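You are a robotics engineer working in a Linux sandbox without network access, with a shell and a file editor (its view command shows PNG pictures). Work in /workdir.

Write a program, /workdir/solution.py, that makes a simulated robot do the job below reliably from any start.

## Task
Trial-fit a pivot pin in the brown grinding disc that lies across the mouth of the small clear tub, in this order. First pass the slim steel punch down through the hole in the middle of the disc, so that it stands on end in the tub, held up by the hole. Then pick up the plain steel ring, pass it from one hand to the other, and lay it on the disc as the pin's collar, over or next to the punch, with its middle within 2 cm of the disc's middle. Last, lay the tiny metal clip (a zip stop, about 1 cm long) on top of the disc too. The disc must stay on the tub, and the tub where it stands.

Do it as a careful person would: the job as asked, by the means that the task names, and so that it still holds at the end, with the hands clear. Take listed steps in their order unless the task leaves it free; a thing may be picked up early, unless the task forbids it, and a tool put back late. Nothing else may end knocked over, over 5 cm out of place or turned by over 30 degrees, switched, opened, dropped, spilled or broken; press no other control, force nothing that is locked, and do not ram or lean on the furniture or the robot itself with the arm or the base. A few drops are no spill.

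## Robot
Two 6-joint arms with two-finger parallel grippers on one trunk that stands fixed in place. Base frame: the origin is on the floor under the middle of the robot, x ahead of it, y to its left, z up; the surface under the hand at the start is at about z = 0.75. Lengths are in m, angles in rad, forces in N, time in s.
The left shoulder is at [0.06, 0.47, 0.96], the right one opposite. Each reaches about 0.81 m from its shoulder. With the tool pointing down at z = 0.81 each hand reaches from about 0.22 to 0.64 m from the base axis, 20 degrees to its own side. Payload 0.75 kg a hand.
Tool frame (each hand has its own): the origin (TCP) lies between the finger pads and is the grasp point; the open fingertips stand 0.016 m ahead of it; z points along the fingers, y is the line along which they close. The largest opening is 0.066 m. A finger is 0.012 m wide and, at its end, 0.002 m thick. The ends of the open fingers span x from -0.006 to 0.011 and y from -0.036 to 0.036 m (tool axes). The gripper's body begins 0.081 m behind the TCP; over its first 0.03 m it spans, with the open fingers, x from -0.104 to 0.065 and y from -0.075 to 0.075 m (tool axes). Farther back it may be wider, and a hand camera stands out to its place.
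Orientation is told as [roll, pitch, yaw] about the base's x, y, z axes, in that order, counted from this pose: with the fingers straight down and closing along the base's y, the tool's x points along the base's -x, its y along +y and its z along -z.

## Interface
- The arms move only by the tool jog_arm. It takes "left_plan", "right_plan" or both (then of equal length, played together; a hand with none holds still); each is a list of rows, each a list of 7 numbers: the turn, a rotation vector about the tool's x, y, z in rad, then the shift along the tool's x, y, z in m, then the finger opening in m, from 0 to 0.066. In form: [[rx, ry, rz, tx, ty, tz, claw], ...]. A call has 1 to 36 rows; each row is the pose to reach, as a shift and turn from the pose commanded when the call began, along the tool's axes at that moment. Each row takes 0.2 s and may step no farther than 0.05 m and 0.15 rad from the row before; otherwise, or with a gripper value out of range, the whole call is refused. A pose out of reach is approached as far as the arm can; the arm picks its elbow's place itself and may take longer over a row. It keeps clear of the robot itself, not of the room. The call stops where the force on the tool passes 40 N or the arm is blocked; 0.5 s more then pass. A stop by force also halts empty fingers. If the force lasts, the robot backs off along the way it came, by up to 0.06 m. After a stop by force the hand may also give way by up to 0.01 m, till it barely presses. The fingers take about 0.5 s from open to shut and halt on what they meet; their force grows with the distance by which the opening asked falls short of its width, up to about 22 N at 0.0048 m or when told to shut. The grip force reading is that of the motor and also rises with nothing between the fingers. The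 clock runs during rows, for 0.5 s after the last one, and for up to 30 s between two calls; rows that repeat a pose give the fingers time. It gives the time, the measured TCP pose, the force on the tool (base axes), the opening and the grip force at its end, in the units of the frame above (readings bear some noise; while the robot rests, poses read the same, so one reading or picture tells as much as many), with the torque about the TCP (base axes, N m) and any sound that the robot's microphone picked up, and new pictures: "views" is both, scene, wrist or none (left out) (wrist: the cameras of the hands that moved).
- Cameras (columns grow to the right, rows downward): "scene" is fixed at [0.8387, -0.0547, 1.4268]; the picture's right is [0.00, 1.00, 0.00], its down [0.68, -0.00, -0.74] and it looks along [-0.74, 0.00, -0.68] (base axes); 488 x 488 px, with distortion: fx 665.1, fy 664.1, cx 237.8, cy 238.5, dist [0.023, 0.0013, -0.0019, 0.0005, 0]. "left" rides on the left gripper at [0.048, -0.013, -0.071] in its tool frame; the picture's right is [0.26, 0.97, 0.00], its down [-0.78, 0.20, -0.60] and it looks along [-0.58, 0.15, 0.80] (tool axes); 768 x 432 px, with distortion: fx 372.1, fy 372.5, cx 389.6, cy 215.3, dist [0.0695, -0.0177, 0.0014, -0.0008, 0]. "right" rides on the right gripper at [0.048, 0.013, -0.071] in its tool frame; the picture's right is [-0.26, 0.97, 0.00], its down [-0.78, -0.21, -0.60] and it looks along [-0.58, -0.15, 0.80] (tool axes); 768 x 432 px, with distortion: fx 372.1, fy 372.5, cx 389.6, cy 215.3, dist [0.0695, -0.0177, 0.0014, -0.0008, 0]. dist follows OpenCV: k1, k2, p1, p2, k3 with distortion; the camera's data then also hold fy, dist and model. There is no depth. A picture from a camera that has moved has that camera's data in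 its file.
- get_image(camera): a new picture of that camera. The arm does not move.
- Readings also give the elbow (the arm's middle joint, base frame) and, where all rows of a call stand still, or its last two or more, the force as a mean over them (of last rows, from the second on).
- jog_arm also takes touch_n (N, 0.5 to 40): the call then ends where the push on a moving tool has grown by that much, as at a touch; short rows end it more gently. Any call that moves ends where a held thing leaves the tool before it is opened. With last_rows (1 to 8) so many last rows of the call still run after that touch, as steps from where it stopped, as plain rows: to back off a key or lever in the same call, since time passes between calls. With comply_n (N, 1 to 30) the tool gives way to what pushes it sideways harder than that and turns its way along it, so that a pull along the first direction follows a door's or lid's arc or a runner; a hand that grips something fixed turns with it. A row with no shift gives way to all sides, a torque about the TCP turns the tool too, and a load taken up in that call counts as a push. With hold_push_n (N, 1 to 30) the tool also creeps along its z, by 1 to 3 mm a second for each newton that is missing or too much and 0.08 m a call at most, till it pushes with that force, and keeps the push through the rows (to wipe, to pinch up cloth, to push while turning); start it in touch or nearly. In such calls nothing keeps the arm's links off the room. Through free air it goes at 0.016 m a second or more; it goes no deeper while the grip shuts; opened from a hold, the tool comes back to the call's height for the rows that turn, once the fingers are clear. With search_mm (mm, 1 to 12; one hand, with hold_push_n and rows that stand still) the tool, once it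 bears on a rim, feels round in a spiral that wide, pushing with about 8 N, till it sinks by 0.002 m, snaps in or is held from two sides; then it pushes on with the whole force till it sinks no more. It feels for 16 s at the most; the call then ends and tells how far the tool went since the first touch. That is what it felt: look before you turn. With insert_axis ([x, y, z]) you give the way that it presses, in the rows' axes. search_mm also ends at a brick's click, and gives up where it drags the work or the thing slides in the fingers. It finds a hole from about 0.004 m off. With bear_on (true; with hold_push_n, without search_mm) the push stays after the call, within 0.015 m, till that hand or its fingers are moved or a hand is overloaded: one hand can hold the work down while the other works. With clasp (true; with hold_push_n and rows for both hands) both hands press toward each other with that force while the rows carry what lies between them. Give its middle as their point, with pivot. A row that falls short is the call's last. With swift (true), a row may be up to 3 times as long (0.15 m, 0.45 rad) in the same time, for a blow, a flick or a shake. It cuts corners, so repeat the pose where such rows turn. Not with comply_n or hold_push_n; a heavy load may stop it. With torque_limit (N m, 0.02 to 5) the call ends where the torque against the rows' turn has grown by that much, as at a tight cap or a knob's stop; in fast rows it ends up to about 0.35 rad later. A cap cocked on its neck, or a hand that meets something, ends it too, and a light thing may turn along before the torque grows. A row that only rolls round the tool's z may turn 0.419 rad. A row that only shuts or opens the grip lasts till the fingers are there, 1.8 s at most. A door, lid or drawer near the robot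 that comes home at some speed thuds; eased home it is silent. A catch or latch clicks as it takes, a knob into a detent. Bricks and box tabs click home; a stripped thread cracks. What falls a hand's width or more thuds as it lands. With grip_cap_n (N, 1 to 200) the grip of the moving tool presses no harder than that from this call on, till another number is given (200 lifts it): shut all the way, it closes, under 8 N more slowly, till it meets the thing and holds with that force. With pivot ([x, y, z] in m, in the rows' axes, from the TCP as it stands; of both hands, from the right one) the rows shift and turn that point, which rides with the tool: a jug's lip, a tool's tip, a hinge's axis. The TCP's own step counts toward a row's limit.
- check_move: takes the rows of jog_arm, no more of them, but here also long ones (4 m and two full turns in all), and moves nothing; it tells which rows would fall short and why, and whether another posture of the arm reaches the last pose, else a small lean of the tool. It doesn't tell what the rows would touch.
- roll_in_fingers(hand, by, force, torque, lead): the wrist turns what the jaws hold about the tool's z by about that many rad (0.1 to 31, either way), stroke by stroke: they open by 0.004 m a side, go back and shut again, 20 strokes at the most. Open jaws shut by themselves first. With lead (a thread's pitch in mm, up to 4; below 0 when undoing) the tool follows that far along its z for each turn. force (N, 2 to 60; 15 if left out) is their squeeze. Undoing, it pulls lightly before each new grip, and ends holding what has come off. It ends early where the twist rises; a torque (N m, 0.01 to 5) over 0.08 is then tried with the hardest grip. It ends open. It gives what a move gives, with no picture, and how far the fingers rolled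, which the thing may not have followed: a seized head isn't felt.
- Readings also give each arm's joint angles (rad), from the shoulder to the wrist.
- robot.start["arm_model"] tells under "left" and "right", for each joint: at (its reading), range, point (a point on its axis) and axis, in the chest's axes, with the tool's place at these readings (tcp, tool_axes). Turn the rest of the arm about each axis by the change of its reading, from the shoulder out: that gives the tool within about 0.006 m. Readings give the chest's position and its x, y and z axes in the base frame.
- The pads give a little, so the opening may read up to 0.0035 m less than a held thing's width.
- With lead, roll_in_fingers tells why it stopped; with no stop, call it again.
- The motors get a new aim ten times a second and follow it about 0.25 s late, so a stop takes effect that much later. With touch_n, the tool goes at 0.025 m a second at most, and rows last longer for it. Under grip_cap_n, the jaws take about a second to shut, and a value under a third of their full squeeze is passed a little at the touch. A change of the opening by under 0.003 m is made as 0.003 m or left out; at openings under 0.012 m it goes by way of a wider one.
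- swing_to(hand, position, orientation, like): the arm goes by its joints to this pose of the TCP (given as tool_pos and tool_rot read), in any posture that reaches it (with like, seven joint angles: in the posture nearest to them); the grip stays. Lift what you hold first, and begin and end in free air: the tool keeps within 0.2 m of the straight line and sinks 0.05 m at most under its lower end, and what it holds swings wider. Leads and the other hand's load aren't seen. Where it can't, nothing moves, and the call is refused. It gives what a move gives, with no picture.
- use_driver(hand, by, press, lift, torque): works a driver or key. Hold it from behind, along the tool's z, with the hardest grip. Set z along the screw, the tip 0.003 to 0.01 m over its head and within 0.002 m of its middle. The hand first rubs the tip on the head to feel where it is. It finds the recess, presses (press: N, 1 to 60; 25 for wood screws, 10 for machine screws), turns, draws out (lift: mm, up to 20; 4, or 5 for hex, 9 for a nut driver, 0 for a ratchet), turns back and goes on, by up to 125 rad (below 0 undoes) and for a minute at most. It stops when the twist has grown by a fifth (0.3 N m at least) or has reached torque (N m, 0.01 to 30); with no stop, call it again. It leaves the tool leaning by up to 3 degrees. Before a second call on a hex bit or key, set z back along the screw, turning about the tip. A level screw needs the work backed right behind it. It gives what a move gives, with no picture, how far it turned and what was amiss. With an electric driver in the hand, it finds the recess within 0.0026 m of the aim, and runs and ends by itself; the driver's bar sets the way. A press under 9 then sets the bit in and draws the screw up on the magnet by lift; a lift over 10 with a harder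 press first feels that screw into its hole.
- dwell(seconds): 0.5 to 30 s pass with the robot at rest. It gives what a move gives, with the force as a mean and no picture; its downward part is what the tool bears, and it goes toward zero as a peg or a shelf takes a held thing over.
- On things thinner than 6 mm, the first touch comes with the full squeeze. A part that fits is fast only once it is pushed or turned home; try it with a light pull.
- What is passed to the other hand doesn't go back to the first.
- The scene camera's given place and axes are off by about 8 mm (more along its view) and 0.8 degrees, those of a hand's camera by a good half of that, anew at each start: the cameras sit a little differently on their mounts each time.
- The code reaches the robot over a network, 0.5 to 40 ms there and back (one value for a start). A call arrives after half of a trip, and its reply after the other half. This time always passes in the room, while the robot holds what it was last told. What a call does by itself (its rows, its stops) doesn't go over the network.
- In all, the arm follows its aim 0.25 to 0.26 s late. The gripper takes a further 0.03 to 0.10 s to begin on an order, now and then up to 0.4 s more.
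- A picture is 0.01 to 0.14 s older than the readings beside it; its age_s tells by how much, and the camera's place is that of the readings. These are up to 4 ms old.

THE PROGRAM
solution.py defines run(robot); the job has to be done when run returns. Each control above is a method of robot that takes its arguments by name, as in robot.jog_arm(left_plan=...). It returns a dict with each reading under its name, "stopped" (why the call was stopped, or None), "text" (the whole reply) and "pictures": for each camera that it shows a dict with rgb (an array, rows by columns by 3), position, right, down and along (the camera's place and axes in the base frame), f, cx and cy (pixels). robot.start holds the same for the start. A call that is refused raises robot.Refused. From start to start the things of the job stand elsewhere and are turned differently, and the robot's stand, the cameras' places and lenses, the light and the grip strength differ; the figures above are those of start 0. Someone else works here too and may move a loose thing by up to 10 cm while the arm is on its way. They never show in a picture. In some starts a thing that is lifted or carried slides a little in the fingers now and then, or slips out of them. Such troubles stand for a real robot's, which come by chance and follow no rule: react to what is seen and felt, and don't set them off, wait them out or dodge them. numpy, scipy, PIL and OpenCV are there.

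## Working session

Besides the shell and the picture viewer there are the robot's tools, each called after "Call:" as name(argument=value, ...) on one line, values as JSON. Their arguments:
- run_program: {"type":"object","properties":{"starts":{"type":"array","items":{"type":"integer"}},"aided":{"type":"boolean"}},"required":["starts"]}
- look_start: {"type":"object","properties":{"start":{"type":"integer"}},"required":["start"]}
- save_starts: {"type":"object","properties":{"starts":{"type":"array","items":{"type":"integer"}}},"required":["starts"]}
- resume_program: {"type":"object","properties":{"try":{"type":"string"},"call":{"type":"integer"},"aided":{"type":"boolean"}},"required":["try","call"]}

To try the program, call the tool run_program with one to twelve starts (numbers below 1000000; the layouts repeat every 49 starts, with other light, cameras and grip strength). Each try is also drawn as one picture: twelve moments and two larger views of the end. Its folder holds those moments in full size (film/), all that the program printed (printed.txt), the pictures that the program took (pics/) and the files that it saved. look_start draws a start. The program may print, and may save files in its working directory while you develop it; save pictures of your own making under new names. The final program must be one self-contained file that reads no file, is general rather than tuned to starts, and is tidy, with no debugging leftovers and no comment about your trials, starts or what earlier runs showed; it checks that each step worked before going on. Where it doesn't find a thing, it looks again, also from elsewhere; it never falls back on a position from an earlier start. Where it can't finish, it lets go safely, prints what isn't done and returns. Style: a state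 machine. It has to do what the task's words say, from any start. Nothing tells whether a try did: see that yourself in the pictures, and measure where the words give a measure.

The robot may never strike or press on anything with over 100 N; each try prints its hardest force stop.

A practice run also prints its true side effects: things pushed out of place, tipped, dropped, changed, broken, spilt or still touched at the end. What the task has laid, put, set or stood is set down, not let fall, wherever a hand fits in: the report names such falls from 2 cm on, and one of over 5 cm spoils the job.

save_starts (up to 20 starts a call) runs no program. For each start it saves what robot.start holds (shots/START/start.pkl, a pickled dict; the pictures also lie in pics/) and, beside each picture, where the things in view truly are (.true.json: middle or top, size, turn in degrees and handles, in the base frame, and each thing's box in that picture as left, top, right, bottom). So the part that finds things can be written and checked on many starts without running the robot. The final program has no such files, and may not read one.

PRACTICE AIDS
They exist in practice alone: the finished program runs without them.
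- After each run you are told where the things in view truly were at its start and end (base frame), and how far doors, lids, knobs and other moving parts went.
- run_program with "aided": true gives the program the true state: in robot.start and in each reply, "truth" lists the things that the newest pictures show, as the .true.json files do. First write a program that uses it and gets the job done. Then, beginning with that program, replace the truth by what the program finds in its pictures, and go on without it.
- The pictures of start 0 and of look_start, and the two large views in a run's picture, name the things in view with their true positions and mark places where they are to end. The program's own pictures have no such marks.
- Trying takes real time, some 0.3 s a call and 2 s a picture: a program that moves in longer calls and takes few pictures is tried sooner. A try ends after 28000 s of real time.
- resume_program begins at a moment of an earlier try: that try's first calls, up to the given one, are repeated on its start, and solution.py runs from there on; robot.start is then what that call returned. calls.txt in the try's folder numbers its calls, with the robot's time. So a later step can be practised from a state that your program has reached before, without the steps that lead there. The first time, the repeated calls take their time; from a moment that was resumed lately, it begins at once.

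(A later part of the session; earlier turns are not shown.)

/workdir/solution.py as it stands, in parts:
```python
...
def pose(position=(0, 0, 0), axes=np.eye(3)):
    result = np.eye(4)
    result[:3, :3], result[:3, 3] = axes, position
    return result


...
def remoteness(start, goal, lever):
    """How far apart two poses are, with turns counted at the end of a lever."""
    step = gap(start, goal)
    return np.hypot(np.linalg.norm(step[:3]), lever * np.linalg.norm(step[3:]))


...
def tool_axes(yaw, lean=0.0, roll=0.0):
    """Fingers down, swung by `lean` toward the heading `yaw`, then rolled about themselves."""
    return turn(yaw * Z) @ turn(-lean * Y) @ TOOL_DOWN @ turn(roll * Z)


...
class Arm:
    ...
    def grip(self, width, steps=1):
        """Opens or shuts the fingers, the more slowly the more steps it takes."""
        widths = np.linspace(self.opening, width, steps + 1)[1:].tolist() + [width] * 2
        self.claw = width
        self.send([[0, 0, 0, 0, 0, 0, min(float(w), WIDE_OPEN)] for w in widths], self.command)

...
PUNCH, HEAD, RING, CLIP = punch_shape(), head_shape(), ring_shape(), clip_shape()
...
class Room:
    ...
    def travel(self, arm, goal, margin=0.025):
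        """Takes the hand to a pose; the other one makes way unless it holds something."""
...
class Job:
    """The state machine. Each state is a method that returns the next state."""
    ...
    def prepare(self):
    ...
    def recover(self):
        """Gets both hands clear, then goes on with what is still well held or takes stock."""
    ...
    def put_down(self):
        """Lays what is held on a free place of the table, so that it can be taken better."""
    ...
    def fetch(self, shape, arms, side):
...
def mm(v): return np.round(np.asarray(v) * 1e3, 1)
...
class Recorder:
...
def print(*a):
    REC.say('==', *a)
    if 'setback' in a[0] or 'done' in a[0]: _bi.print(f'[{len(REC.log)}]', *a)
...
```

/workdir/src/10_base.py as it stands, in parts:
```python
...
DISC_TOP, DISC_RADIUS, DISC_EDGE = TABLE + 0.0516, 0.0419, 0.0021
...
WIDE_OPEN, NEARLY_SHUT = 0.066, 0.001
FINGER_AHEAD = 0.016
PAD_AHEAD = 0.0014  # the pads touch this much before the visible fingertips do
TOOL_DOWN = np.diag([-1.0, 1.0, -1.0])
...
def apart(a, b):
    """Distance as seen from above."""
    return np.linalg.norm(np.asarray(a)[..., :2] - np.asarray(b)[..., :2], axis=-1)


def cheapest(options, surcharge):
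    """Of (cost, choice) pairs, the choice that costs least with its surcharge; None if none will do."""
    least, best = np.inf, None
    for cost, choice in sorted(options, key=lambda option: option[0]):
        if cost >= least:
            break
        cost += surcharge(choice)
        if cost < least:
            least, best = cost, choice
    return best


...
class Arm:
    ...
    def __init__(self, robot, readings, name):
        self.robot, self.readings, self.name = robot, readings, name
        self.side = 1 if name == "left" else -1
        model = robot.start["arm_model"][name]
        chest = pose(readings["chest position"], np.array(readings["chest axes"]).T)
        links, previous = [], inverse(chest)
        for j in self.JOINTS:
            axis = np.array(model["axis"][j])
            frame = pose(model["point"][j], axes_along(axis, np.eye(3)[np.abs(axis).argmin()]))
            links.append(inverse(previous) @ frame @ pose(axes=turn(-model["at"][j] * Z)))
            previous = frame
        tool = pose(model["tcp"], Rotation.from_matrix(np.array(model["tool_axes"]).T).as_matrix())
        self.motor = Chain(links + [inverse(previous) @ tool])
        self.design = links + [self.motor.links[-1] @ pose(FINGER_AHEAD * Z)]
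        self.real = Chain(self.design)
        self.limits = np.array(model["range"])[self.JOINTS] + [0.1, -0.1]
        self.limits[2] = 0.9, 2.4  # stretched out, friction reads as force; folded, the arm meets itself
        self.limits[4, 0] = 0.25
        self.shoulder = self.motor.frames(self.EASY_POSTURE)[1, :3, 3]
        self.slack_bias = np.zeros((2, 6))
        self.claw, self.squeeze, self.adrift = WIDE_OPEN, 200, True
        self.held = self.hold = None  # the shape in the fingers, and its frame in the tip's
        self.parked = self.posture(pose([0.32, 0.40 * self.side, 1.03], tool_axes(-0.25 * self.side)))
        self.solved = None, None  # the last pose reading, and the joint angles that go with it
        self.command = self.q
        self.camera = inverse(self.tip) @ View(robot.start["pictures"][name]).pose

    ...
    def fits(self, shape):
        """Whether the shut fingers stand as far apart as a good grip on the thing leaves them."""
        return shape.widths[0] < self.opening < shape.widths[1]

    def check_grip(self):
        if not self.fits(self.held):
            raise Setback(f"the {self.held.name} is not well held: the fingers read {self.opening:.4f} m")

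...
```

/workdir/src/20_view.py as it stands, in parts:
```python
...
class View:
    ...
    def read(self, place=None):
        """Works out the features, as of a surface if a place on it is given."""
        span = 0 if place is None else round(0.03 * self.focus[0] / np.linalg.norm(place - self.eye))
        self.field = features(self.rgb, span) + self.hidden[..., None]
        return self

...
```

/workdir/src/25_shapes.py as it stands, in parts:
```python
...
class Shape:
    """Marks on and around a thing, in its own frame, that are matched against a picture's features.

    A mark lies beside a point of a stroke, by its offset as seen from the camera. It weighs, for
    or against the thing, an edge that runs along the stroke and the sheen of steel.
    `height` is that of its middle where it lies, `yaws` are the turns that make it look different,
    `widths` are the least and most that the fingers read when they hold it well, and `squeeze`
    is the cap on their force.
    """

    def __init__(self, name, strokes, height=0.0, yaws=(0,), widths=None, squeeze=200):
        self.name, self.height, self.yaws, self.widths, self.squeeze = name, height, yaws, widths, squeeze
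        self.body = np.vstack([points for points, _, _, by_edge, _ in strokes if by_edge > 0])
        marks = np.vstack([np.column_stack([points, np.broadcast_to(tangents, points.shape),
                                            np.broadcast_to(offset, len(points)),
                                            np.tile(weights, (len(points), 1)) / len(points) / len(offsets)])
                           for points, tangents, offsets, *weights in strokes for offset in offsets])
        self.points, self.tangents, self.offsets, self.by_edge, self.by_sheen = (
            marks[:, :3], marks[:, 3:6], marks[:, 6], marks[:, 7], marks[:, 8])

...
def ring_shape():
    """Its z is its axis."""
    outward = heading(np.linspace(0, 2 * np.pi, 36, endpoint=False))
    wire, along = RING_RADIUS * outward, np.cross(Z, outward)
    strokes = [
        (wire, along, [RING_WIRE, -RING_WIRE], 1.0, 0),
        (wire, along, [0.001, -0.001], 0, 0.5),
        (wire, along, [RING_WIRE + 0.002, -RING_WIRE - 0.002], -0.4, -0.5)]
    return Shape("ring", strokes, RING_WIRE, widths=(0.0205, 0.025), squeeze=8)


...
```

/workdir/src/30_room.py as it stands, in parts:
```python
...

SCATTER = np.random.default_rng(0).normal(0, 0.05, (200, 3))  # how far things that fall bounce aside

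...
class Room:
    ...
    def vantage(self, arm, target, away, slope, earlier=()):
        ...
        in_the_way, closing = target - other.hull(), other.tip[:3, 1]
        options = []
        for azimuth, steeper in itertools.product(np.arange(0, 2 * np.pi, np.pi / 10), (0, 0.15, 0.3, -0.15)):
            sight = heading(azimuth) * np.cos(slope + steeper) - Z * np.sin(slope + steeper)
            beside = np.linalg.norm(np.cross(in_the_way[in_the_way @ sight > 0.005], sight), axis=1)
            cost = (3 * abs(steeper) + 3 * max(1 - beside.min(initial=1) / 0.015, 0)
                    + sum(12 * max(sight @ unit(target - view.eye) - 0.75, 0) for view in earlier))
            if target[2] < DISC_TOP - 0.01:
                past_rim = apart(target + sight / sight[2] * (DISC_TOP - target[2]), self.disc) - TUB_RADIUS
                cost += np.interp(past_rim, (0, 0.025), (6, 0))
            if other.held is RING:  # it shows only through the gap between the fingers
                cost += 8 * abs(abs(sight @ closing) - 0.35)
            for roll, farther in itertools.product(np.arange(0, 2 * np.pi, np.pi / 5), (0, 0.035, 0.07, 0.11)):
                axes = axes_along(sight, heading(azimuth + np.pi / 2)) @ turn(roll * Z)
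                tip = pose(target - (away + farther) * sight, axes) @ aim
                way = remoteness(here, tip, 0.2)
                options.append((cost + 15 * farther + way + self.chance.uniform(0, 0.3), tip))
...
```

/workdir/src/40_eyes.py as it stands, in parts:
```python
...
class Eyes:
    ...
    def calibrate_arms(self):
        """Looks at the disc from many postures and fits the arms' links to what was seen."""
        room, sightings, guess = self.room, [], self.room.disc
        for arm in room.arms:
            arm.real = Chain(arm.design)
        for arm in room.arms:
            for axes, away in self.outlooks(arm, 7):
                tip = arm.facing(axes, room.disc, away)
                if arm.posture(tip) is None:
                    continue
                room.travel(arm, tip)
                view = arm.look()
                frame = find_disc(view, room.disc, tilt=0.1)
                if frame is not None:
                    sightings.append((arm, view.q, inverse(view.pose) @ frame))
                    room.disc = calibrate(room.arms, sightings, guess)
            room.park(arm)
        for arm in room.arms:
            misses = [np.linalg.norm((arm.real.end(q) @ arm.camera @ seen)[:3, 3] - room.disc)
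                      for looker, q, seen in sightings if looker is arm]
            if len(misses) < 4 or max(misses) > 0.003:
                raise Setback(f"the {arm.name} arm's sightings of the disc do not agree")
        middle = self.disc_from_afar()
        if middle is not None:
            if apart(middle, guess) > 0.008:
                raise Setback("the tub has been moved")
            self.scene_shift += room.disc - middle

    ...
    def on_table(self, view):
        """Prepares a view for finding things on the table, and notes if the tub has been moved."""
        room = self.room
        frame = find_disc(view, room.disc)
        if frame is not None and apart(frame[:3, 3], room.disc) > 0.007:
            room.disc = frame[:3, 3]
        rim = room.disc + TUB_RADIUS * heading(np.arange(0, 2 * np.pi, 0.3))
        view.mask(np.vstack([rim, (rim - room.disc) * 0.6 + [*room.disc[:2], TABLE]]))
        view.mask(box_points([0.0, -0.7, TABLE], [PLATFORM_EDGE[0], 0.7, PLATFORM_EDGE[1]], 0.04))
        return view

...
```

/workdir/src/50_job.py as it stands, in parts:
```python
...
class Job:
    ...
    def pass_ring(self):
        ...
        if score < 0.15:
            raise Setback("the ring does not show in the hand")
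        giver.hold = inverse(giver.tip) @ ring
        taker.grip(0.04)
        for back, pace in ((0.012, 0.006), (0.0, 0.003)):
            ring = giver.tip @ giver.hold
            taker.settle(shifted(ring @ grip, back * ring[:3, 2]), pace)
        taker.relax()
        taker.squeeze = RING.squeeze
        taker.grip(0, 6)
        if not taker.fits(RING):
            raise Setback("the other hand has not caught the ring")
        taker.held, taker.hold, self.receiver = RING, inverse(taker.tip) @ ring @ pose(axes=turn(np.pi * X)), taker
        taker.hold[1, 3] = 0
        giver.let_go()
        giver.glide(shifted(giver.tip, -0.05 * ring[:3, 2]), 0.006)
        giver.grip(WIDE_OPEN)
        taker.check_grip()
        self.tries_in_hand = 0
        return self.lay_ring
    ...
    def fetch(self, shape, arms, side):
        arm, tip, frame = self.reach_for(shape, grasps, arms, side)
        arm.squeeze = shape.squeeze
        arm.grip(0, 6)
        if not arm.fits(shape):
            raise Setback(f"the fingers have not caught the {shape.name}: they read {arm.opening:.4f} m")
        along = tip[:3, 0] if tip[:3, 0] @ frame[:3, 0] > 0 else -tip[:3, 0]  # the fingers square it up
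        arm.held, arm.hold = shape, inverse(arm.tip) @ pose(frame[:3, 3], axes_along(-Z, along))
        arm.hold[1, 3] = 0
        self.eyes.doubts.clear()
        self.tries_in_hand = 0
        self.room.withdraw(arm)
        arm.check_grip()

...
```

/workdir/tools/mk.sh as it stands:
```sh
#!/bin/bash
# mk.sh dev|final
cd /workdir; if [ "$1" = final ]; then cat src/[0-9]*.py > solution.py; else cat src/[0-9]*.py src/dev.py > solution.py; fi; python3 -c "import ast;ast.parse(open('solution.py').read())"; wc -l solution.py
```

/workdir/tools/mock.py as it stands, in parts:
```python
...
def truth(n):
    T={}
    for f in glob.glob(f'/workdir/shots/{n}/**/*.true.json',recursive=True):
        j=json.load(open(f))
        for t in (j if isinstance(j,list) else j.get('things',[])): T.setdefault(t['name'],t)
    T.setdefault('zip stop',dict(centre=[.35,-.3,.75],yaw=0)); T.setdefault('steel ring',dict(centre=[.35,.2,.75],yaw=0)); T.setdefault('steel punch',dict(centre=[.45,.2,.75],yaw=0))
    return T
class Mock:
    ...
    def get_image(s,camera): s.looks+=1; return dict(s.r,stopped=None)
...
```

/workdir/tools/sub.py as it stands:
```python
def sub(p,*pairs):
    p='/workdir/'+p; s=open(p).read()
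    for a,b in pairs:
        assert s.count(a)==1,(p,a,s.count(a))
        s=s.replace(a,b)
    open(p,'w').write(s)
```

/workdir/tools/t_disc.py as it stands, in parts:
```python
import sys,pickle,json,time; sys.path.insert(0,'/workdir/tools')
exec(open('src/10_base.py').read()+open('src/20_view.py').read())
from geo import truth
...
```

```bash
cd /workdir && echo --- 22; awk '$1>=90 && $1<=101' runs/029_start22/trace.txt | cut -c1-170; for s in 20 21 26; do echo "--- $s"; awk '/fetch clip/{f=1} f{print} /setback/{if(f)exit}' runs/029_start$s/trace.txt | cut -c1-170 | tail -9; done; echo --- 15; grep -B6 -A8 "not where" runs/029_start15/trace.txt | cut -c1-170; echo --- 29; tail -14 runs/029_start29/trace.txt | cut -c1-170
```

```text
--- 22
 90   253   reach_for ring 0.76 at [503.8 193.5 751.6] moved [-2.2  3.1  0. ] [0.  0.  1.1] err [-0.2  2.5 -0.4]
 93   258   settle left [-0.1  0.3  0.7] [ 0.  -0.1  0. ] q [0.55 0.82 1.27 0.01 1.04 1.36]
 94   260   lower left [ 2.  -0.8  4. ] [-0.2 -0.3  0.1] [-4.3, 3.2, 9.6]
 96   264 TRUTH steel ring [0.504, 0.191, 0.752] -> [0.506, 0.189, 0.752] 154.0 1
 96   264   shut left 21.4 tip [506.7 192.1 753. ] drift [ 0.9 -0.3 -0. ]
 97   268   in hand ring [ 0.1 -0.7  1.6] believed [1.1 0.  1.4] open 21.4
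 97   268 == pass ring
 98   276 TRUTH steel ring [0.506, 0.189, 0.838] -> [0.312, -0.076, 0.002] 153.0 0
 98   276   in hand ring [-486.6  379.8  612.1] believed [1.1 0.  1.4] open 0.0
 98   276 == setback: the left arm was stopped: stopped in row 19 (left hand): the held thing left the tool; the commanded pose is now the measured one
 98   276 == recover
 99   278   shut left 0.0 tip [363.3 106.6 850.8] drift [-0.1  0.1 -0.1]
--- 20
154   413   cands clip [ 520. -240.] ['0.83*', '0.25', '0.17', '0.12']
158   422   confirm clip [ 492.6 -216.1] (array([ 492.6, -214.1,  751.5]), 'yaw 12') err [-2.4 -2.1  0.5] true yaw -167.0
158   422   grasp right z [ 0.  0. -1.] x [-0.98 -0.22  0.  ] open 0.022 strain 0.00 crowd 0.00
160   426   reach_for clip 0.42 at [ 491.6 -215.2  751.5] moved [-1.3 -0.9  0. ] [ 0.   0.  -0.9] err [-3.4 -3.2  0.5]
162   433 TRUTH zip stop [0.495, -0.212, 0.751] -> [0.526, -0.135, 0.751] 177.0 0
163   434   settle right [-0.3  0.2 -0.5] [-0.2 -0.  -0.3] q [ 0.57  0.76  1.39 -0.08  0.94  0.33]
164   436   lower right [-0.5  1.2  2.1] [-0.1 -0.  -0.1] [-1.3, -0.4, 9.9]
166   440   shut right 0.0 tip [ 490.4 -213.6  751.4] drift [0.  0.8 0.2]
166   440 == setback: the fingers have not caught the clip: they read 0.0000 m
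--- 21
151   412   cands clip [ 500. -220.] ['0.96*', '0.34', '0.08', '0.00']
156   431   confirm clip [ 559.8 -164.8] (array([ 559.9, -165.2,  751.5]), 'yaw -99') err [0.9 1.8 0.5] true yaw -99.0
156   431   grasp right z [ 0.04  0.27 -0.96] x [0.15 0.95 0.28] open 0.022 strain 0.07 crowd 0.00
158   438   reach_for clip 0.50 at [ 559.8 -165.2  751.5] moved [-0.  -0.1  0. ] [0.  0.  0.8] err [0.8 1.8 0.5]
160   445 TRUTH zip stop [0.559, -0.167, 0.751] -> [0.608, -0.196, 0.751] -148.0 0
161   446   settle right [ 0.6 -0.3 -0.8] [ 0.  -0.1  0. ] q [0.45 0.93 1.07 0.29 1.01 2.08]
162   448   lower right [ 1.  -0.5  3.8] [-0.1 -0.2 -0.2] [-12.2, -8.1, 7.9]
164   451   shut right 0.0 tip [ 560.9 -163.8  753.8] drift [-0.   0.1  0.1]
164   451 == setback: the fingers have not caught the clip: they read 0.0000 m
--- 26
148   396   cands clip [ 460. -200.] ['0.88*', '0.39', '0.27', '0.06']
152   406   confirm clip [ 547.2 -177. ] (array([ 545.7, -175.3,  751.5]), 'yaw 43') err [-0.3  2.7  0.5] true yaw -142.0
152   406   grasp right z [ 0.1   0.1  -0.99] x [-0.72 -0.68 -0.14] open 0.022 strain 0.02 crowd 0.14
154   410   reach_for clip 0.78 at [ 546.2 -176.2  751.5] moved [-0.3 -1.   0. ] [ 0.   0.  -3.7] err [0.2 1.8 0.5]
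156   417 TRUTH zip stop [0.546, -0.178, 0.751] -> [0.479, -0.114, 0.751] -135.0 0
157   418   settle right [-0.3 -0.2 -0.5] [0.  0.  0.2] q [ 0.54  0.89  1.14  0.01  0.98 -0.22]
158   420   lower right [ 1.3 -0.7  3.4] [-0.1 -0.2 -0.2] [-14.7, -9.3, 7.7]
160   423   shut right 0.0 tip [ 547.6 -176.9  752.9] drift [ 0.1 -0.   0.2]
160   423 == setback: the fingers have not caught the clip: they read 0.0000 m
--- 15
212   570 TRUTH zip stop [0.559, -0.199, 0.751] -> [0.56, -0.198, 0.753] -5.0 1
212   570   shut right 4.8 tip [ 564.2 -199.7  754.2] drift [ 0.9 -0.2  1.7]
213   574   in hand clip [10.5 12.3 -0.3] believed [2.2 0.  2.4] open 4.8
213   574 == lay clip
214   580   in hand clip [-2.8 12.7  1.8] believed [2.2 0.  2.4] open 4.8
215   580   disc lay_clip right (array([  7.8, -12. ,   8.5]), array([ 3.1, -0.3,  0.4])) slope 0.99
216   580 == setback: the disc is not where it was
216   580 == recover
217   582   in hand clip [1.8 0.2 0. ] believed [2.2 0.  2.4] open 3.7
217   582   shut right 3.7 tip [351.9 -73.1 883.6] drift [-1.1  0.  -0.3]
217   582 == lay clip
219   585   disc lay_clip right (array([0.1, 0.2, 0. ]), array([ 2.9, -0.2,  0. ])) slope 1.14
221   589   settle right [-0.2  0.1  0.6] [ 0.4  0.1 -0.2] q [ 0.9   0.54  1.58  0.04  0.88 -0.08]
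222   591   lower right [0.4 0.5 0.5] [0.2 0.1 0.1] [2.3, 3.0, 5.5]
223   593 TRUTH zip stop [0.359, -0.085, 0.809] -> [0.359, -0.085, 0.803] 56.0 0
--- 29
155   449 TRUTH zip stop [0.413, -0.01, 0.815] -> [0.412, -0.01, 0.806] 10.0 0
155   449   lower right [-0.   0.2 -0.8] [ 0.2  0.1 -0.2] [0.9, 1.1, 5.6]
156   451 TRUTH zip stop [0.412, -0.01, 0.806] -> [0.412, -0.01, 0.803] 10.0 0
158   455 == inspect
160   461   disc study_disc right (array([ 0.1, -0.2,  0.1]), array([-0.6, -1.4,  0.2])) slope 0.55
162   468   disc study_disc right (array([ 0.1,  0.5, -0.5]), array([-0.5, -0.9, -0.2])) slope 0.55
162   468   punch_head head of the punch 0.31 at [445.4 -10.1 818.5] moved [-0.2  1.3  5.1] [ 0.   4.5 -0.4] err [ 2.4 -0.1 32.5]
164   472   disc study_disc right (array([-0.1,  0.2,  0. ]), array([-0.7, -1.2,  0.3])) slope 1.10
166   476   disc study_disc right (array([ 0.2,  0.2, -0.2]), array([-0.5, -1. ,  0.1])) slope 1.10
166   476   on_disc ring 0.52 at [443.5  -8.5 804.9] moved [ 3.3  2.7 -0.1] [-0.9 -1.7  0. ] err [-1.5 -1.5  0.9]
166   476   on_disc clip 1.19 at [411.4 -11.  804. ] moved [-0.1  0.3  0.6] [ 0.   0.  -0.6] err [-0.6 -1.   1. ]
166   476   on_disc clip 1.19 at [411.3 -11.  803.8] moved [-0.2  0.2  0.5] [ 0.   0.  -0.3] err [-0.7 -1.   0.8]
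166   476 == finish
168   488 == all done
```

View /workdir/runs/029_start29/film.png

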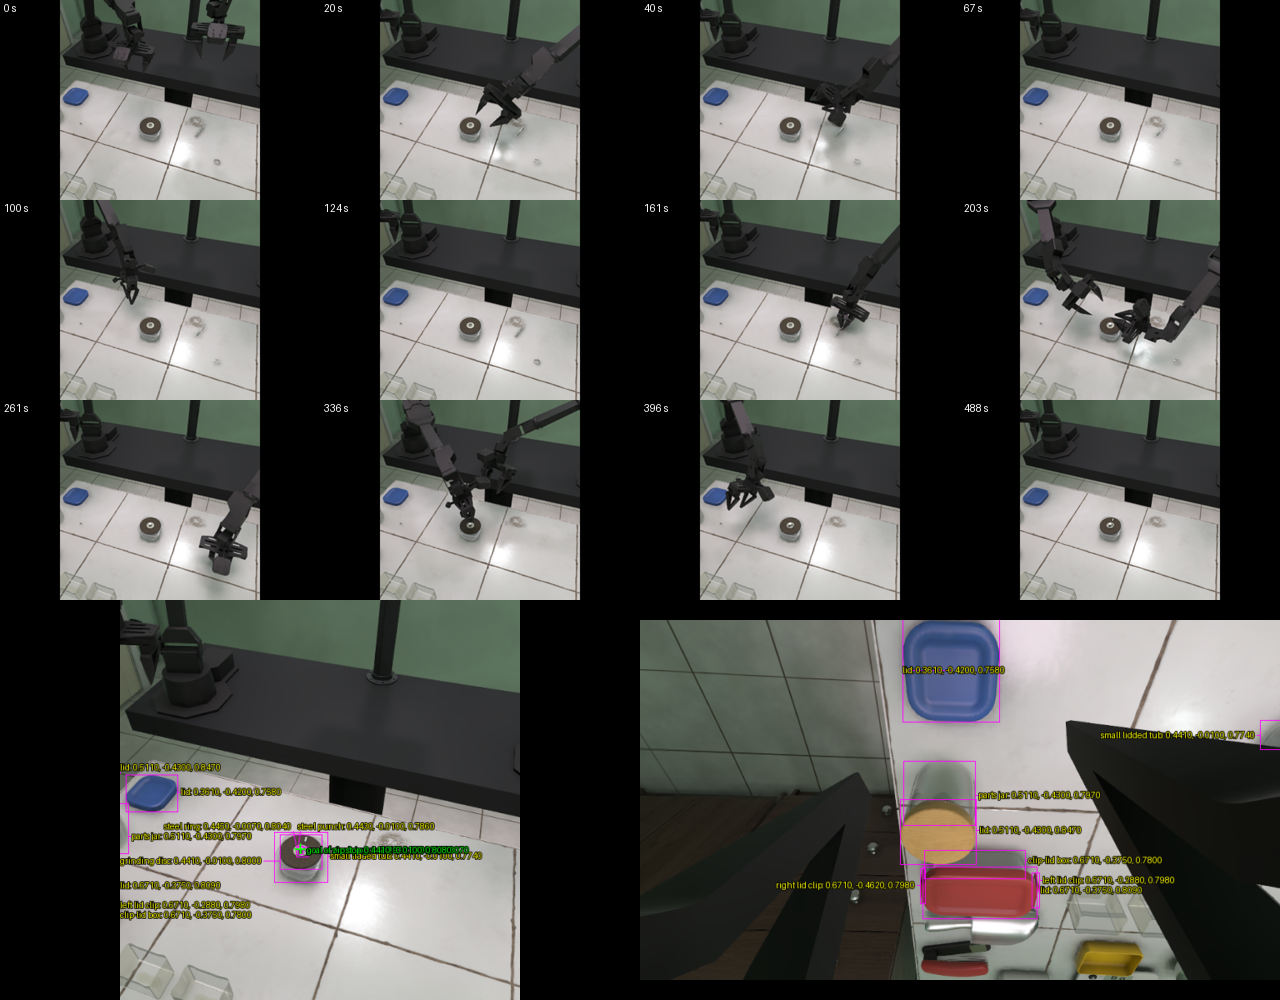

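```bash
cd /workdir && grep "disc on_table" runs/029_start*/trace.txt | cut -c1-170; ls exp; wc -l exp/*; cat exp/pinch.py | head -50
```

```text
runs/029_start15/trace.txt:198   535   disc on_table right (array([-7.6, 12. , -8. ]), array([-4.7, 11.7, -8.1])) slope 0.44
runs/029_start22/trace.txt:235   752   disc on_table left (array([ 0.8, -5.2,  5.1]), array([ 1.5, -3. ,  5. ])) slope 0.34
runs/029_start28/trace.txt:104   287   disc on_table left (array([-2.9, -4.3, -2.6]), array([-0.3, -6.6, -2.6])) slope 0.34
c1.py
creep.py
creep2.py
creep3.py
creep4.py
e1.py
e2.py
e3.py
e4.py
lib.py
m1.py
near.py
pinch.py
r1.py
rakeflag.py
shake.py
   58 exp/c1.py
   37 exp/creep.py
   33 exp/creep2.py
   43 exp/creep3.py
   31 exp/creep4.py
   34 exp/e1.py
   30 exp/e2.py
   21 exp/e3.py
    9 exp/e4.py
   85 exp/lib.py
  256 exp/m1.py
   28 exp/near.py
   58 exp/pinch.py
   10 exp/r1.py
   24 exp/rakeflag.py
   18 exp/shake.py
  775 total

def meeting2(self, giver, taker):
    room, options = self.room, []
    for x, y, z, yaw, pitch in room.chance.uniform([0.38, -0.2, 0.81, -0.7, 0.35], [0.58, 0.2, 0.9, 0.7, 0.8], (1500, 5)):
        p = np.array([x, y, z]); A = tool_axes(taker.outward(p) + yaw, np.pi / 2 - pitch)
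        cost = 10 * (z - .8) + 20 * max(0.13 - apart(p, room.disc), 0) + 15 * max(WELL_ON_TABLE - x, 0)
        for way, roll in itertools.product((1, -1), (1, -1)):
            ring = pose(p, axes_along(-A[:, 0] * np.sign(A[2, 0]), way * A[:, 2]))
            tip = pose(p, A @ turn(roll * np.pi / 2 * Z)) @ pose((-RING_RADIUS + DEPTH) * Z)
            offer = ring @ inverse(giver.hold)
            options.append((cost + np.linalg.norm(gap(giver.tip, offer) * [3, 3, 3, .3, .3, .3]), (offer, inverse(ring) @ tip)))
    def surcharge(choice):
        offer, grip = choice; ring = offer @ giver.hold; tip = ring @ grip
        tips = [tip, tip @ pose(-0.04 * Z)]
        points = np.vstack([carry(t, np.vstack([HAND_BODY, finger_points(0.03)])) for t in tips + [offer]])
        if min(room.distance(points).min(), points[:, 2].min() - TABLE, room.from_store(points) + 0.02) < 0.02: return np.inf
        return giver.strain(offer) + taker.strain(*tips)
    return cheapest(options, surcharge)
DEPTH = 0.009
def pass2(self):
    giver = self.holder; taker = self.room.other(giver)
    offer, grip = meeting2(self, giver, taker)
    self.room.travel(giver, offer); giver.relax()
    ring, views = giver.tip @ giver.hold, []
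    for _ in range(2): views.append(self.eyes.look(taker, ring[:3, 3], 0.15, 0.7, views).read())
    ring, score = RING.refine(views, giver.tip @ giver.hold, [0.007, 0.006, 0.006, 0.05, 0.4, 0], 6000, trust=0.06)
    giver.hold = inverse(giver.tip) @ ring
    taker.grip(0.02)
    self.room.travel(taker, ring @ grip @ pose(-0.05 * Z), 0.012)
    for back, pace in ((0.012, 0.006), (0.0, 0.003)):
        ring = giver.tip @ giver.hold; taker.settle(ring @ grip @ pose(-back * Z), pace)
    giver.look(); taker.relax(); taker.squeeze = 200; taker.grip(0, 6); giver.look()
    taker.held, taker.hold, self.receiver = RING, inverse(taker.tip) @ ring, taker
    _bi.print('offer', mm(ring[:3, 3]), 'score %.2f' % score, 'open', mm(taker.opening), mm(giver.opening))
    giver.let_go(); giver.glide(giver.tip @ pose(-0.05 * Z), 0.006); giver.grip(WIDE_OPEN)
def experiment(job):
    job.prepare(); crops = []; out = []
    try:
        for _ in range(5):
            try:
                job.receiver = None; job.fetch_ring(); pass2(job); break
            except Setback as e:
                out.append('early ' + str(e)[-90:]); job.recover()
                if job.holder: job.put_down()
        arm = job.holder; t0 = REC.t
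        try:
            job.room.park(job.room.other(arm)); arm.glide(shifted(arm.tip, .07 * Z), .008); arm.glide(shifted(arm.tip, [0, -.15, 0]), .01); p0 = None
            for rep in range(20):
                v = arm.look(); c = np.int32(v.project(arm.tip[:3, 3]))
                crops.append(('%d %.1f' % (rep, arm.opening * 1e3), np.uint8(np.clip(v.rgb[max(c[1]-100,0):c[1]+40, c[0]-60:c[0]+60]*200,0,255))))
```

```bash
cd /workdir && cat > exp/scatter.py <<'EOF'

# test: how far the ring ends from the hand when it is lost, by grip force
def experiment(job):
    job.prepare(); arm, room = job.arms[0], job.room; n = int(room.disc[0] * 1e3); legs = 0
    for rep in range(9):
        F = (2, 8)[(rep + n) % 2]
        try:
            job.fetch(RING, {arm: 0}, 1)
        except (Setback, job.robot.Refused) as e:
            _bi.print('fetch', str(e)[-40:]); job.recover()
            if isinstance(e, (Lost, OutOfReach)): break
            continue
        arm.squeeze = F; arm.grip(0, 2); o = arm.opening; way = 0
        try:
            ends = [pose([.47, .22, .88], tool_axes(-.5, .2)), pose([.47, .10, .89], tool_axes(-1.2, 1.1, .6))]
            for k in range(40):
                way += remoteness(arm.tip, ends[k % 2], .15); room.travel(arm, ends[k % 2]); legs += 1
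            _bi.print(F, 'kept %.1f m' % way); job.put_down()
        except Setback as e:
            tip = arm.tip; job.robot.dwell(seconds=2); job.robot.get_image(camera='scene'); t = REC.truth['steel ring']['centre']
            _bi.print(f'F {F} open {o*1e3:.1f} after {way:.1f} m lean {np.degrees(np.arccos(-tip[2,2])):.0f} off', np.int32(mm(t - tip[:3, 3])[:2]), 'FLOOR' if t[2] < .7 else '')
            job.recover()
            if t[2] < .7: break
def run(robot):
    global REC
    REC = Recorder(robot); REC.job = Job(REC)
    try: experiment(REC.job)
    except Exception as e: _bi.print('END', repr(e)[:200])
EOF
tools/mk.sh dev; cat exp/scatter.py >> solution.py
```

```text
1824 solution.py
```

Call:
run_program(starts=[20,27,13,21], aided=true)

```text
start 20: the program ran to its end; ended at 696 s after 245 calls; force stops 0; side effects: steel ring was dropped, not set down; picture: runs/030_start20/film.png
truly, at the start (base frame, m): steel punch middle [0.323, 0.158, 0.754], turned -135.0 degrees; small lidded tub middle [0.41, -0.091, 0.774], turned -90.0 degrees; steel ring middle [0.455, 0.133, 0.752], turned 4.0 degrees; grinding disc middle [0.41, -0.091, 0.8], turned -90.0 degrees; zip stop middle [0.495, -0.212, 0.751], turned -167.0 degrees
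truly, at the end (base frame, m): steel punch middle [0.323, 0.158, 0.754], turned -135.0 degrees; small lidded tub middle [0.41, -0.091, 0.774], turned -90.0 degrees; steel ring middle [0.779, 0.06, 0.752], turned 72.0 degrees; grinding disc middle [0.41, -0.091, 0.8], turned -90.0 degrees; zip stop middle [0.495, -0.212, 0.751], turned -167.0 degrees; open gusset bag middle [0.74, -0.11, 0.778]; lid middle [0.48, -0.511, 0.847], turned -90.0 degrees; steel weighing dish middle [0.9, 0.019, 0.767], turned -90.0 degrees; lid middle [0.33, -0.501, 0.758], turned -90.0 degrees; open gusset bag middle [0.74, -0.22, 0.778]; parts jar middle [0.48, -0.511, 0.797], turned -90.0 degrees; yellow sorting tray middle [0.895, -0.172, 0.763], turned -90.0 degrees; lid middle [0.64, -0.456, 0.809], turned -90.0 degrees; left lid clip middle [0.64, -0.369, 0.798], turned to -0.0 degrees (shut 0.0, open 100.0); clip-lid box middle [0.64, -0.456, 0.78], turned -90.0 degrees; right lid clip middle [0.64, -0.543, 0.798], turned to -0.0 degrees (shut 0.0, open 100.0)
truly, parts that move: left lid clip turns from 0 (shut) to 100 (open) degrees: -0 at the start, -0 to -0 on the way, -0 at the end; right lid clip turns from 0 (shut) to 100 (open) degrees: -0 at the start, -0 to -0 on the way, -0 at the end; digital scale tare button slides from 0 (shut) to 2 (open) mm: -0 at the start, -0 to -0 on the way, -0 at the end
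F 2 open 21.7 after 0.6 m lean 47 off [68 40] 
F 8 open 22.0 after 2.4 m lean 11 off [-36 -29] 
F 2 open 22.0 after 1.7 m lean 17 off [ 83 -19] 
fetch e commanded pose is now the measured one
F 2 open 22.4 after 2.2 m lean 11 off [ 6 20] 
F 8 open 21.7 after 0.9 m lean 48 off [355 -42] 
fetch no hand can get at the ring

start 27: the program ran to its end; ended at 3048 s after 669 calls; force stops 0; side effects: steel ring was dropped, not set down; picture: runs/030_start27/film.png
truly, at the start (base frame, m): steel punch middle [0.431, 0.194, 0.754], turned 122.0 degrees; small lidded tub middle [0.426, -0.06, 0.774], turned -90.0 degrees; steel ring middle [0.462, 0.078, 0.752], turned 103.0 degrees; grinding disc middle [0.426, -0.06, 0.8], turned -90.0 degrees; zip stop middle [0.361, -0.134, 0.751], turned -115.0 degrees; lid middle [0.496, -0.48, 0.847], turned -90.0 degrees
truly, at the end (base frame, m): steel punch middle [0.431, 0.194, 0.754], turned 122.0 degrees; small lidded tub middle [0.426, -0.06, 0.774], turned -90.0 degrees; steel ring middle [0.519, 0.184, 0.752], turned -142.0 degrees; grinding disc middle [0.426, -0.06, 0.8], turned -90.0 degrees; zip stop middle [0.361, -0.134, 0.751], turned -115.0 degrees; lid middle [0.496, -0.48, 0.847], turned -90.0 degrees; lid middle [0.346, -0.47, 0.758], turned -90.0 degrees; parts jar middle [0.496, -0.48, 0.797], turned -90.0 degrees; open gusset bag middle [0.79, -0.11, 0.778]; lid middle [0.656, -0.425, 0.809], turned -90.0 degrees; left lid clip middle [0.656, -0.338, 0.798], turned to -0.0 degrees (shut 0.0, open 100.0); steel weighing dish middle [0.916, 0.05, 0.767], turned -90.0 degrees; right lid clip middle [0.656, -0.512, 0.798], turned to -0.0 degrees (shut 0.0, open 100.0);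 clip-lid box middle [0.656, -0.425, 0.78], turned -90.0 degrees
truly, parts that move: left lid clip turns from 0 (shut) to 100 (open) degrees: -0 at the start, -0 to -0 on the way, -0 at the end; right lid clip turns from 0 (shut) to 100 (open) degrees: -0 at the start, -0 to -0 on the way, -0 at the end
F 8 open 22.3 after 8.8 m lean 19 off [ 41 -11] 
2 kept 10.1 m
8 kept 10.1 m
2 kept 10.1 m
8 kept 10.1 m
2 kept 10.4 m
8 kept 10.4 m
2 kept 10.1 m
8 kept 10.3 m

start 13: the program ran to its end; ended at 2699 s after 602 calls; force stops 0; side effects: steel ring was dropped, not set down; picture: runs/030_start13/film.png
truly, at the start (base frame, m): steel punch middle [0.538, 0.155, 0.754], turned -60.0 degrees; small lidded tub middle [0.427, -0.06, 0.774], turned -90.0 degrees; steel ring middle [0.607, 0.114, 0.752], turned 32.0 degrees; grinding disc middle [0.427, -0.06, 0.8], turned -90.0 degrees; zip stop middle [0.389, -0.213, 0.751], turned -126.0 degrees
truly, at the end (base frame, m): steel punch middle [0.538, 0.155, 0.754], turned -60.0 degrees; small lidded tub middle [0.427, -0.06, 0.774], turned -90.0 degrees; steel ring middle [0.46, 0.191, 0.752], turned -18.0 degrees; grinding disc middle [0.427, -0.06, 0.8], turned -90.0 degrees; zip stop middle [0.389, -0.213, 0.751], turned -126.0 degrees; lid middle [0.497, -0.48, 0.847], turned -90.0 degrees; lid middle [0.347, -0.47, 0.758], turned -90.0 degrees; parts jar middle [0.497, -0.48, 0.797], turned -90.0 degrees; lid middle [0.657, -0.425, 0.809], turned -90.0 degrees; left lid clip middle [0.657, -0.338, 0.798], turned to -0.0 degrees (shut 0.0, open 100.0); right lid clip middle [0.657, -0.512, 0.798], turned to -0.0 degrees (shut 0.0, open 100.0); clip-lid box middle [0.657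, -0.425, 0.78], turned -90.0 degrees
truly, parts that move: left lid clip turns from 0 (shut) to 100 (open) degrees: -0 at the start, -0 to -0 on the way, -0 at the end; right lid clip turns from 0 (shut) to 100 (open) degrees: -0 at the start, -0 to -0 on the way, -0 at the end
F 2 open 21.7 after 6.6 m lean 13 off [ 2 28] 
8 kept 10.1 m
2 kept 10.1 m
F 8 open 22.0 after 7.8 m lean 16 off [-125  -23] 
2 kept 10.2 m
8 kept 10.1 m
F 2 open 22.0 after 5.5 m lean 40 off [ 77 -16] 
F 8 open 21.7 after 8.6 m lean 25 off [137 113] 
2 kept 10.3 m

start 21: the program ran to its end; ended at 872 s after 293 calls; force stops 0; side effects: steel ring was dropped, not set down; picture: runs/030_start21/film.png
truly, at the start (base frame, m): steel punch middle [0.384, 0.083, 0.754], turned 67.0 degrees; small lidded tub middle [0.463, -0.06, 0.774], turned -90.0 degrees; steel ring middle [0.518, 0.115, 0.752], turned 158.0 degrees; grinding disc middle [0.463, -0.06, 0.8], turned -90.0 degrees; zip stop middle [0.559, -0.167, 0.751], turned -99.0 degrees; lid middle [0.383, -0.47, 0.758], turned -90.0 degrees; lid middle [0.533, -0.48, 0.847], turned -90.0 degrees
truly, at the end (base frame, m): steel punch middle [0.384, 0.083, 0.754], turned 67.0 degrees; small lidded tub middle [0.463, -0.06, 0.774], turned -90.0 degrees; steel ring middle [0.413, 0.074, 0.752], turned 34.0 degrees; grinding disc middle [0.463, -0.06, 0.8], turned -90.0 degrees; zip stop middle [0.559, -0.167, 0.751], turned -99.0 degrees; lid middle [0.383, -0.47, 0.758], turned -90.0 degrees; lid middle [0.533, -0.48, 0.847], turned -90.0 degrees; parts jar middle [0.533, -0.48, 0.797], turned -90.0 degrees; open gusset bag middle [0.74, -0.11, 0.778]; lid middle [0.693, -0.425, 0.809], turned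 -90.0 degrees
truly, parts that move: left lid clip turns from 0 (shut) to 100 (open) degrees: -0 at the start, -0 to -0 on the way, -0 at the end
F 8 open 21.6 after 0.4 m lean 62 off [ -6 -17] 
F 2 open 22.4 after 3.4 m lean 12 off [36  5] 
fetch e commanded pose is now the measured one
F 2 open 22.7 after 3.9 m lean 37 off [  6 -43] 
F 8 open 21.9 after 3.0 m lean 19 off [84  3] 
F 2 open 22.4 after 1.1 m lean 57 off [-37 -60] 
F 8 open 21.6 after 0.2 m lean 10 off [51  0] 
F 2 open 21.9 after 1.1 m lean 59 off [ -44 -108] 
F 8 open 21.6 after 0.3 m lean 11 off [ -56 -146]
```

```bash
cd /workdir && cat > /tmp/e6.py <<'EOF'
exec(open('/workdir/tools/sub.py').read())
sub('src/10_base.py',
('''def cheapest(options, surcharge):''','''def at_height(point, direction, height):
    """Where a line passes that height."""
    return point + direction * (height - point[2]) / direction[2]


def cheapest(options, surcharge):'''),
('''    def check_grip(self):''','''    def seize(self, shape):
        """Shuts the fingers on a thing, eases off to the force that it is carried with, and tells if it fits."""
        self.squeeze = max(shape.squeeze, LEAST_TO_SHUT)
        self.grip(0, 6)
        self.squeeze = shape.squeeze
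        return self.fits(shape)

    def check_grip(self):'''),
("FINGER_AHEAD = 0.016\n","FULL_SQUEEZE, LEAST_TO_SHUT = 200, 8  # caps on the grip force (N)\nFINGER_AHEAD = 0.016\n"),
("WIDE_OPEN, 200, True","WIDE_OPEN, FULL_SQUEEZE, True"))
sub('src/25_shapes.py',("widths=None, squeeze=200):","widths=None, squeeze=FULL_SQUEEZE):"),
("widths=(0.0205, 0.025), squeeze=8)","widths=(0.0205, 0.025), squeeze=2)"),
('''    """Its z is its axis."""''','''    """Its z is its axis. It is held lightly, so that it does not shoot off if it slips."""'''),
("    is the cap on their force.\n","    is the force that they carry it with.\n"))
sub('src/30_room.py',("apart(target + sight / sight[2] * (DISC_TOP - target[2]), self.disc)","apart(at_height(target, sight, DISC_TOP), self.disc)"),
("normal(0, 0.05, (200, 3))","laplace(0, 0.04, (200, 3))"))
sub('src/40_eyes.py',('''        if frame is not None and apart(frame[:3, 3], room.disc) > 0.007:
            room.disc = frame[:3, 3]
        rim =''','''        if frame is not None:
            middle = at_height(view.eye, frame[:3, 3] - view.eye, room.disc[2])
            if apart(middle, room.disc) > 0.01:
                room.disc = middle
        rim ='''))
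sub('src/50_job.py',('''        taker.squeeze = RING.squeeze
        taker.grip(0, 6)
        if not taker.fits(RING):
''','''        if not taker.seize(RING):
'''),('''        arm.squeeze = shape.squeeze
        arm.grip(0, 6)
        if not arm.fits(shape):
''','''        if not arm.seize(shape):
'''))
EOF
python3 /tmp/e6.py; tools/mk.sh dev
```

```text
1835 solution.py
```

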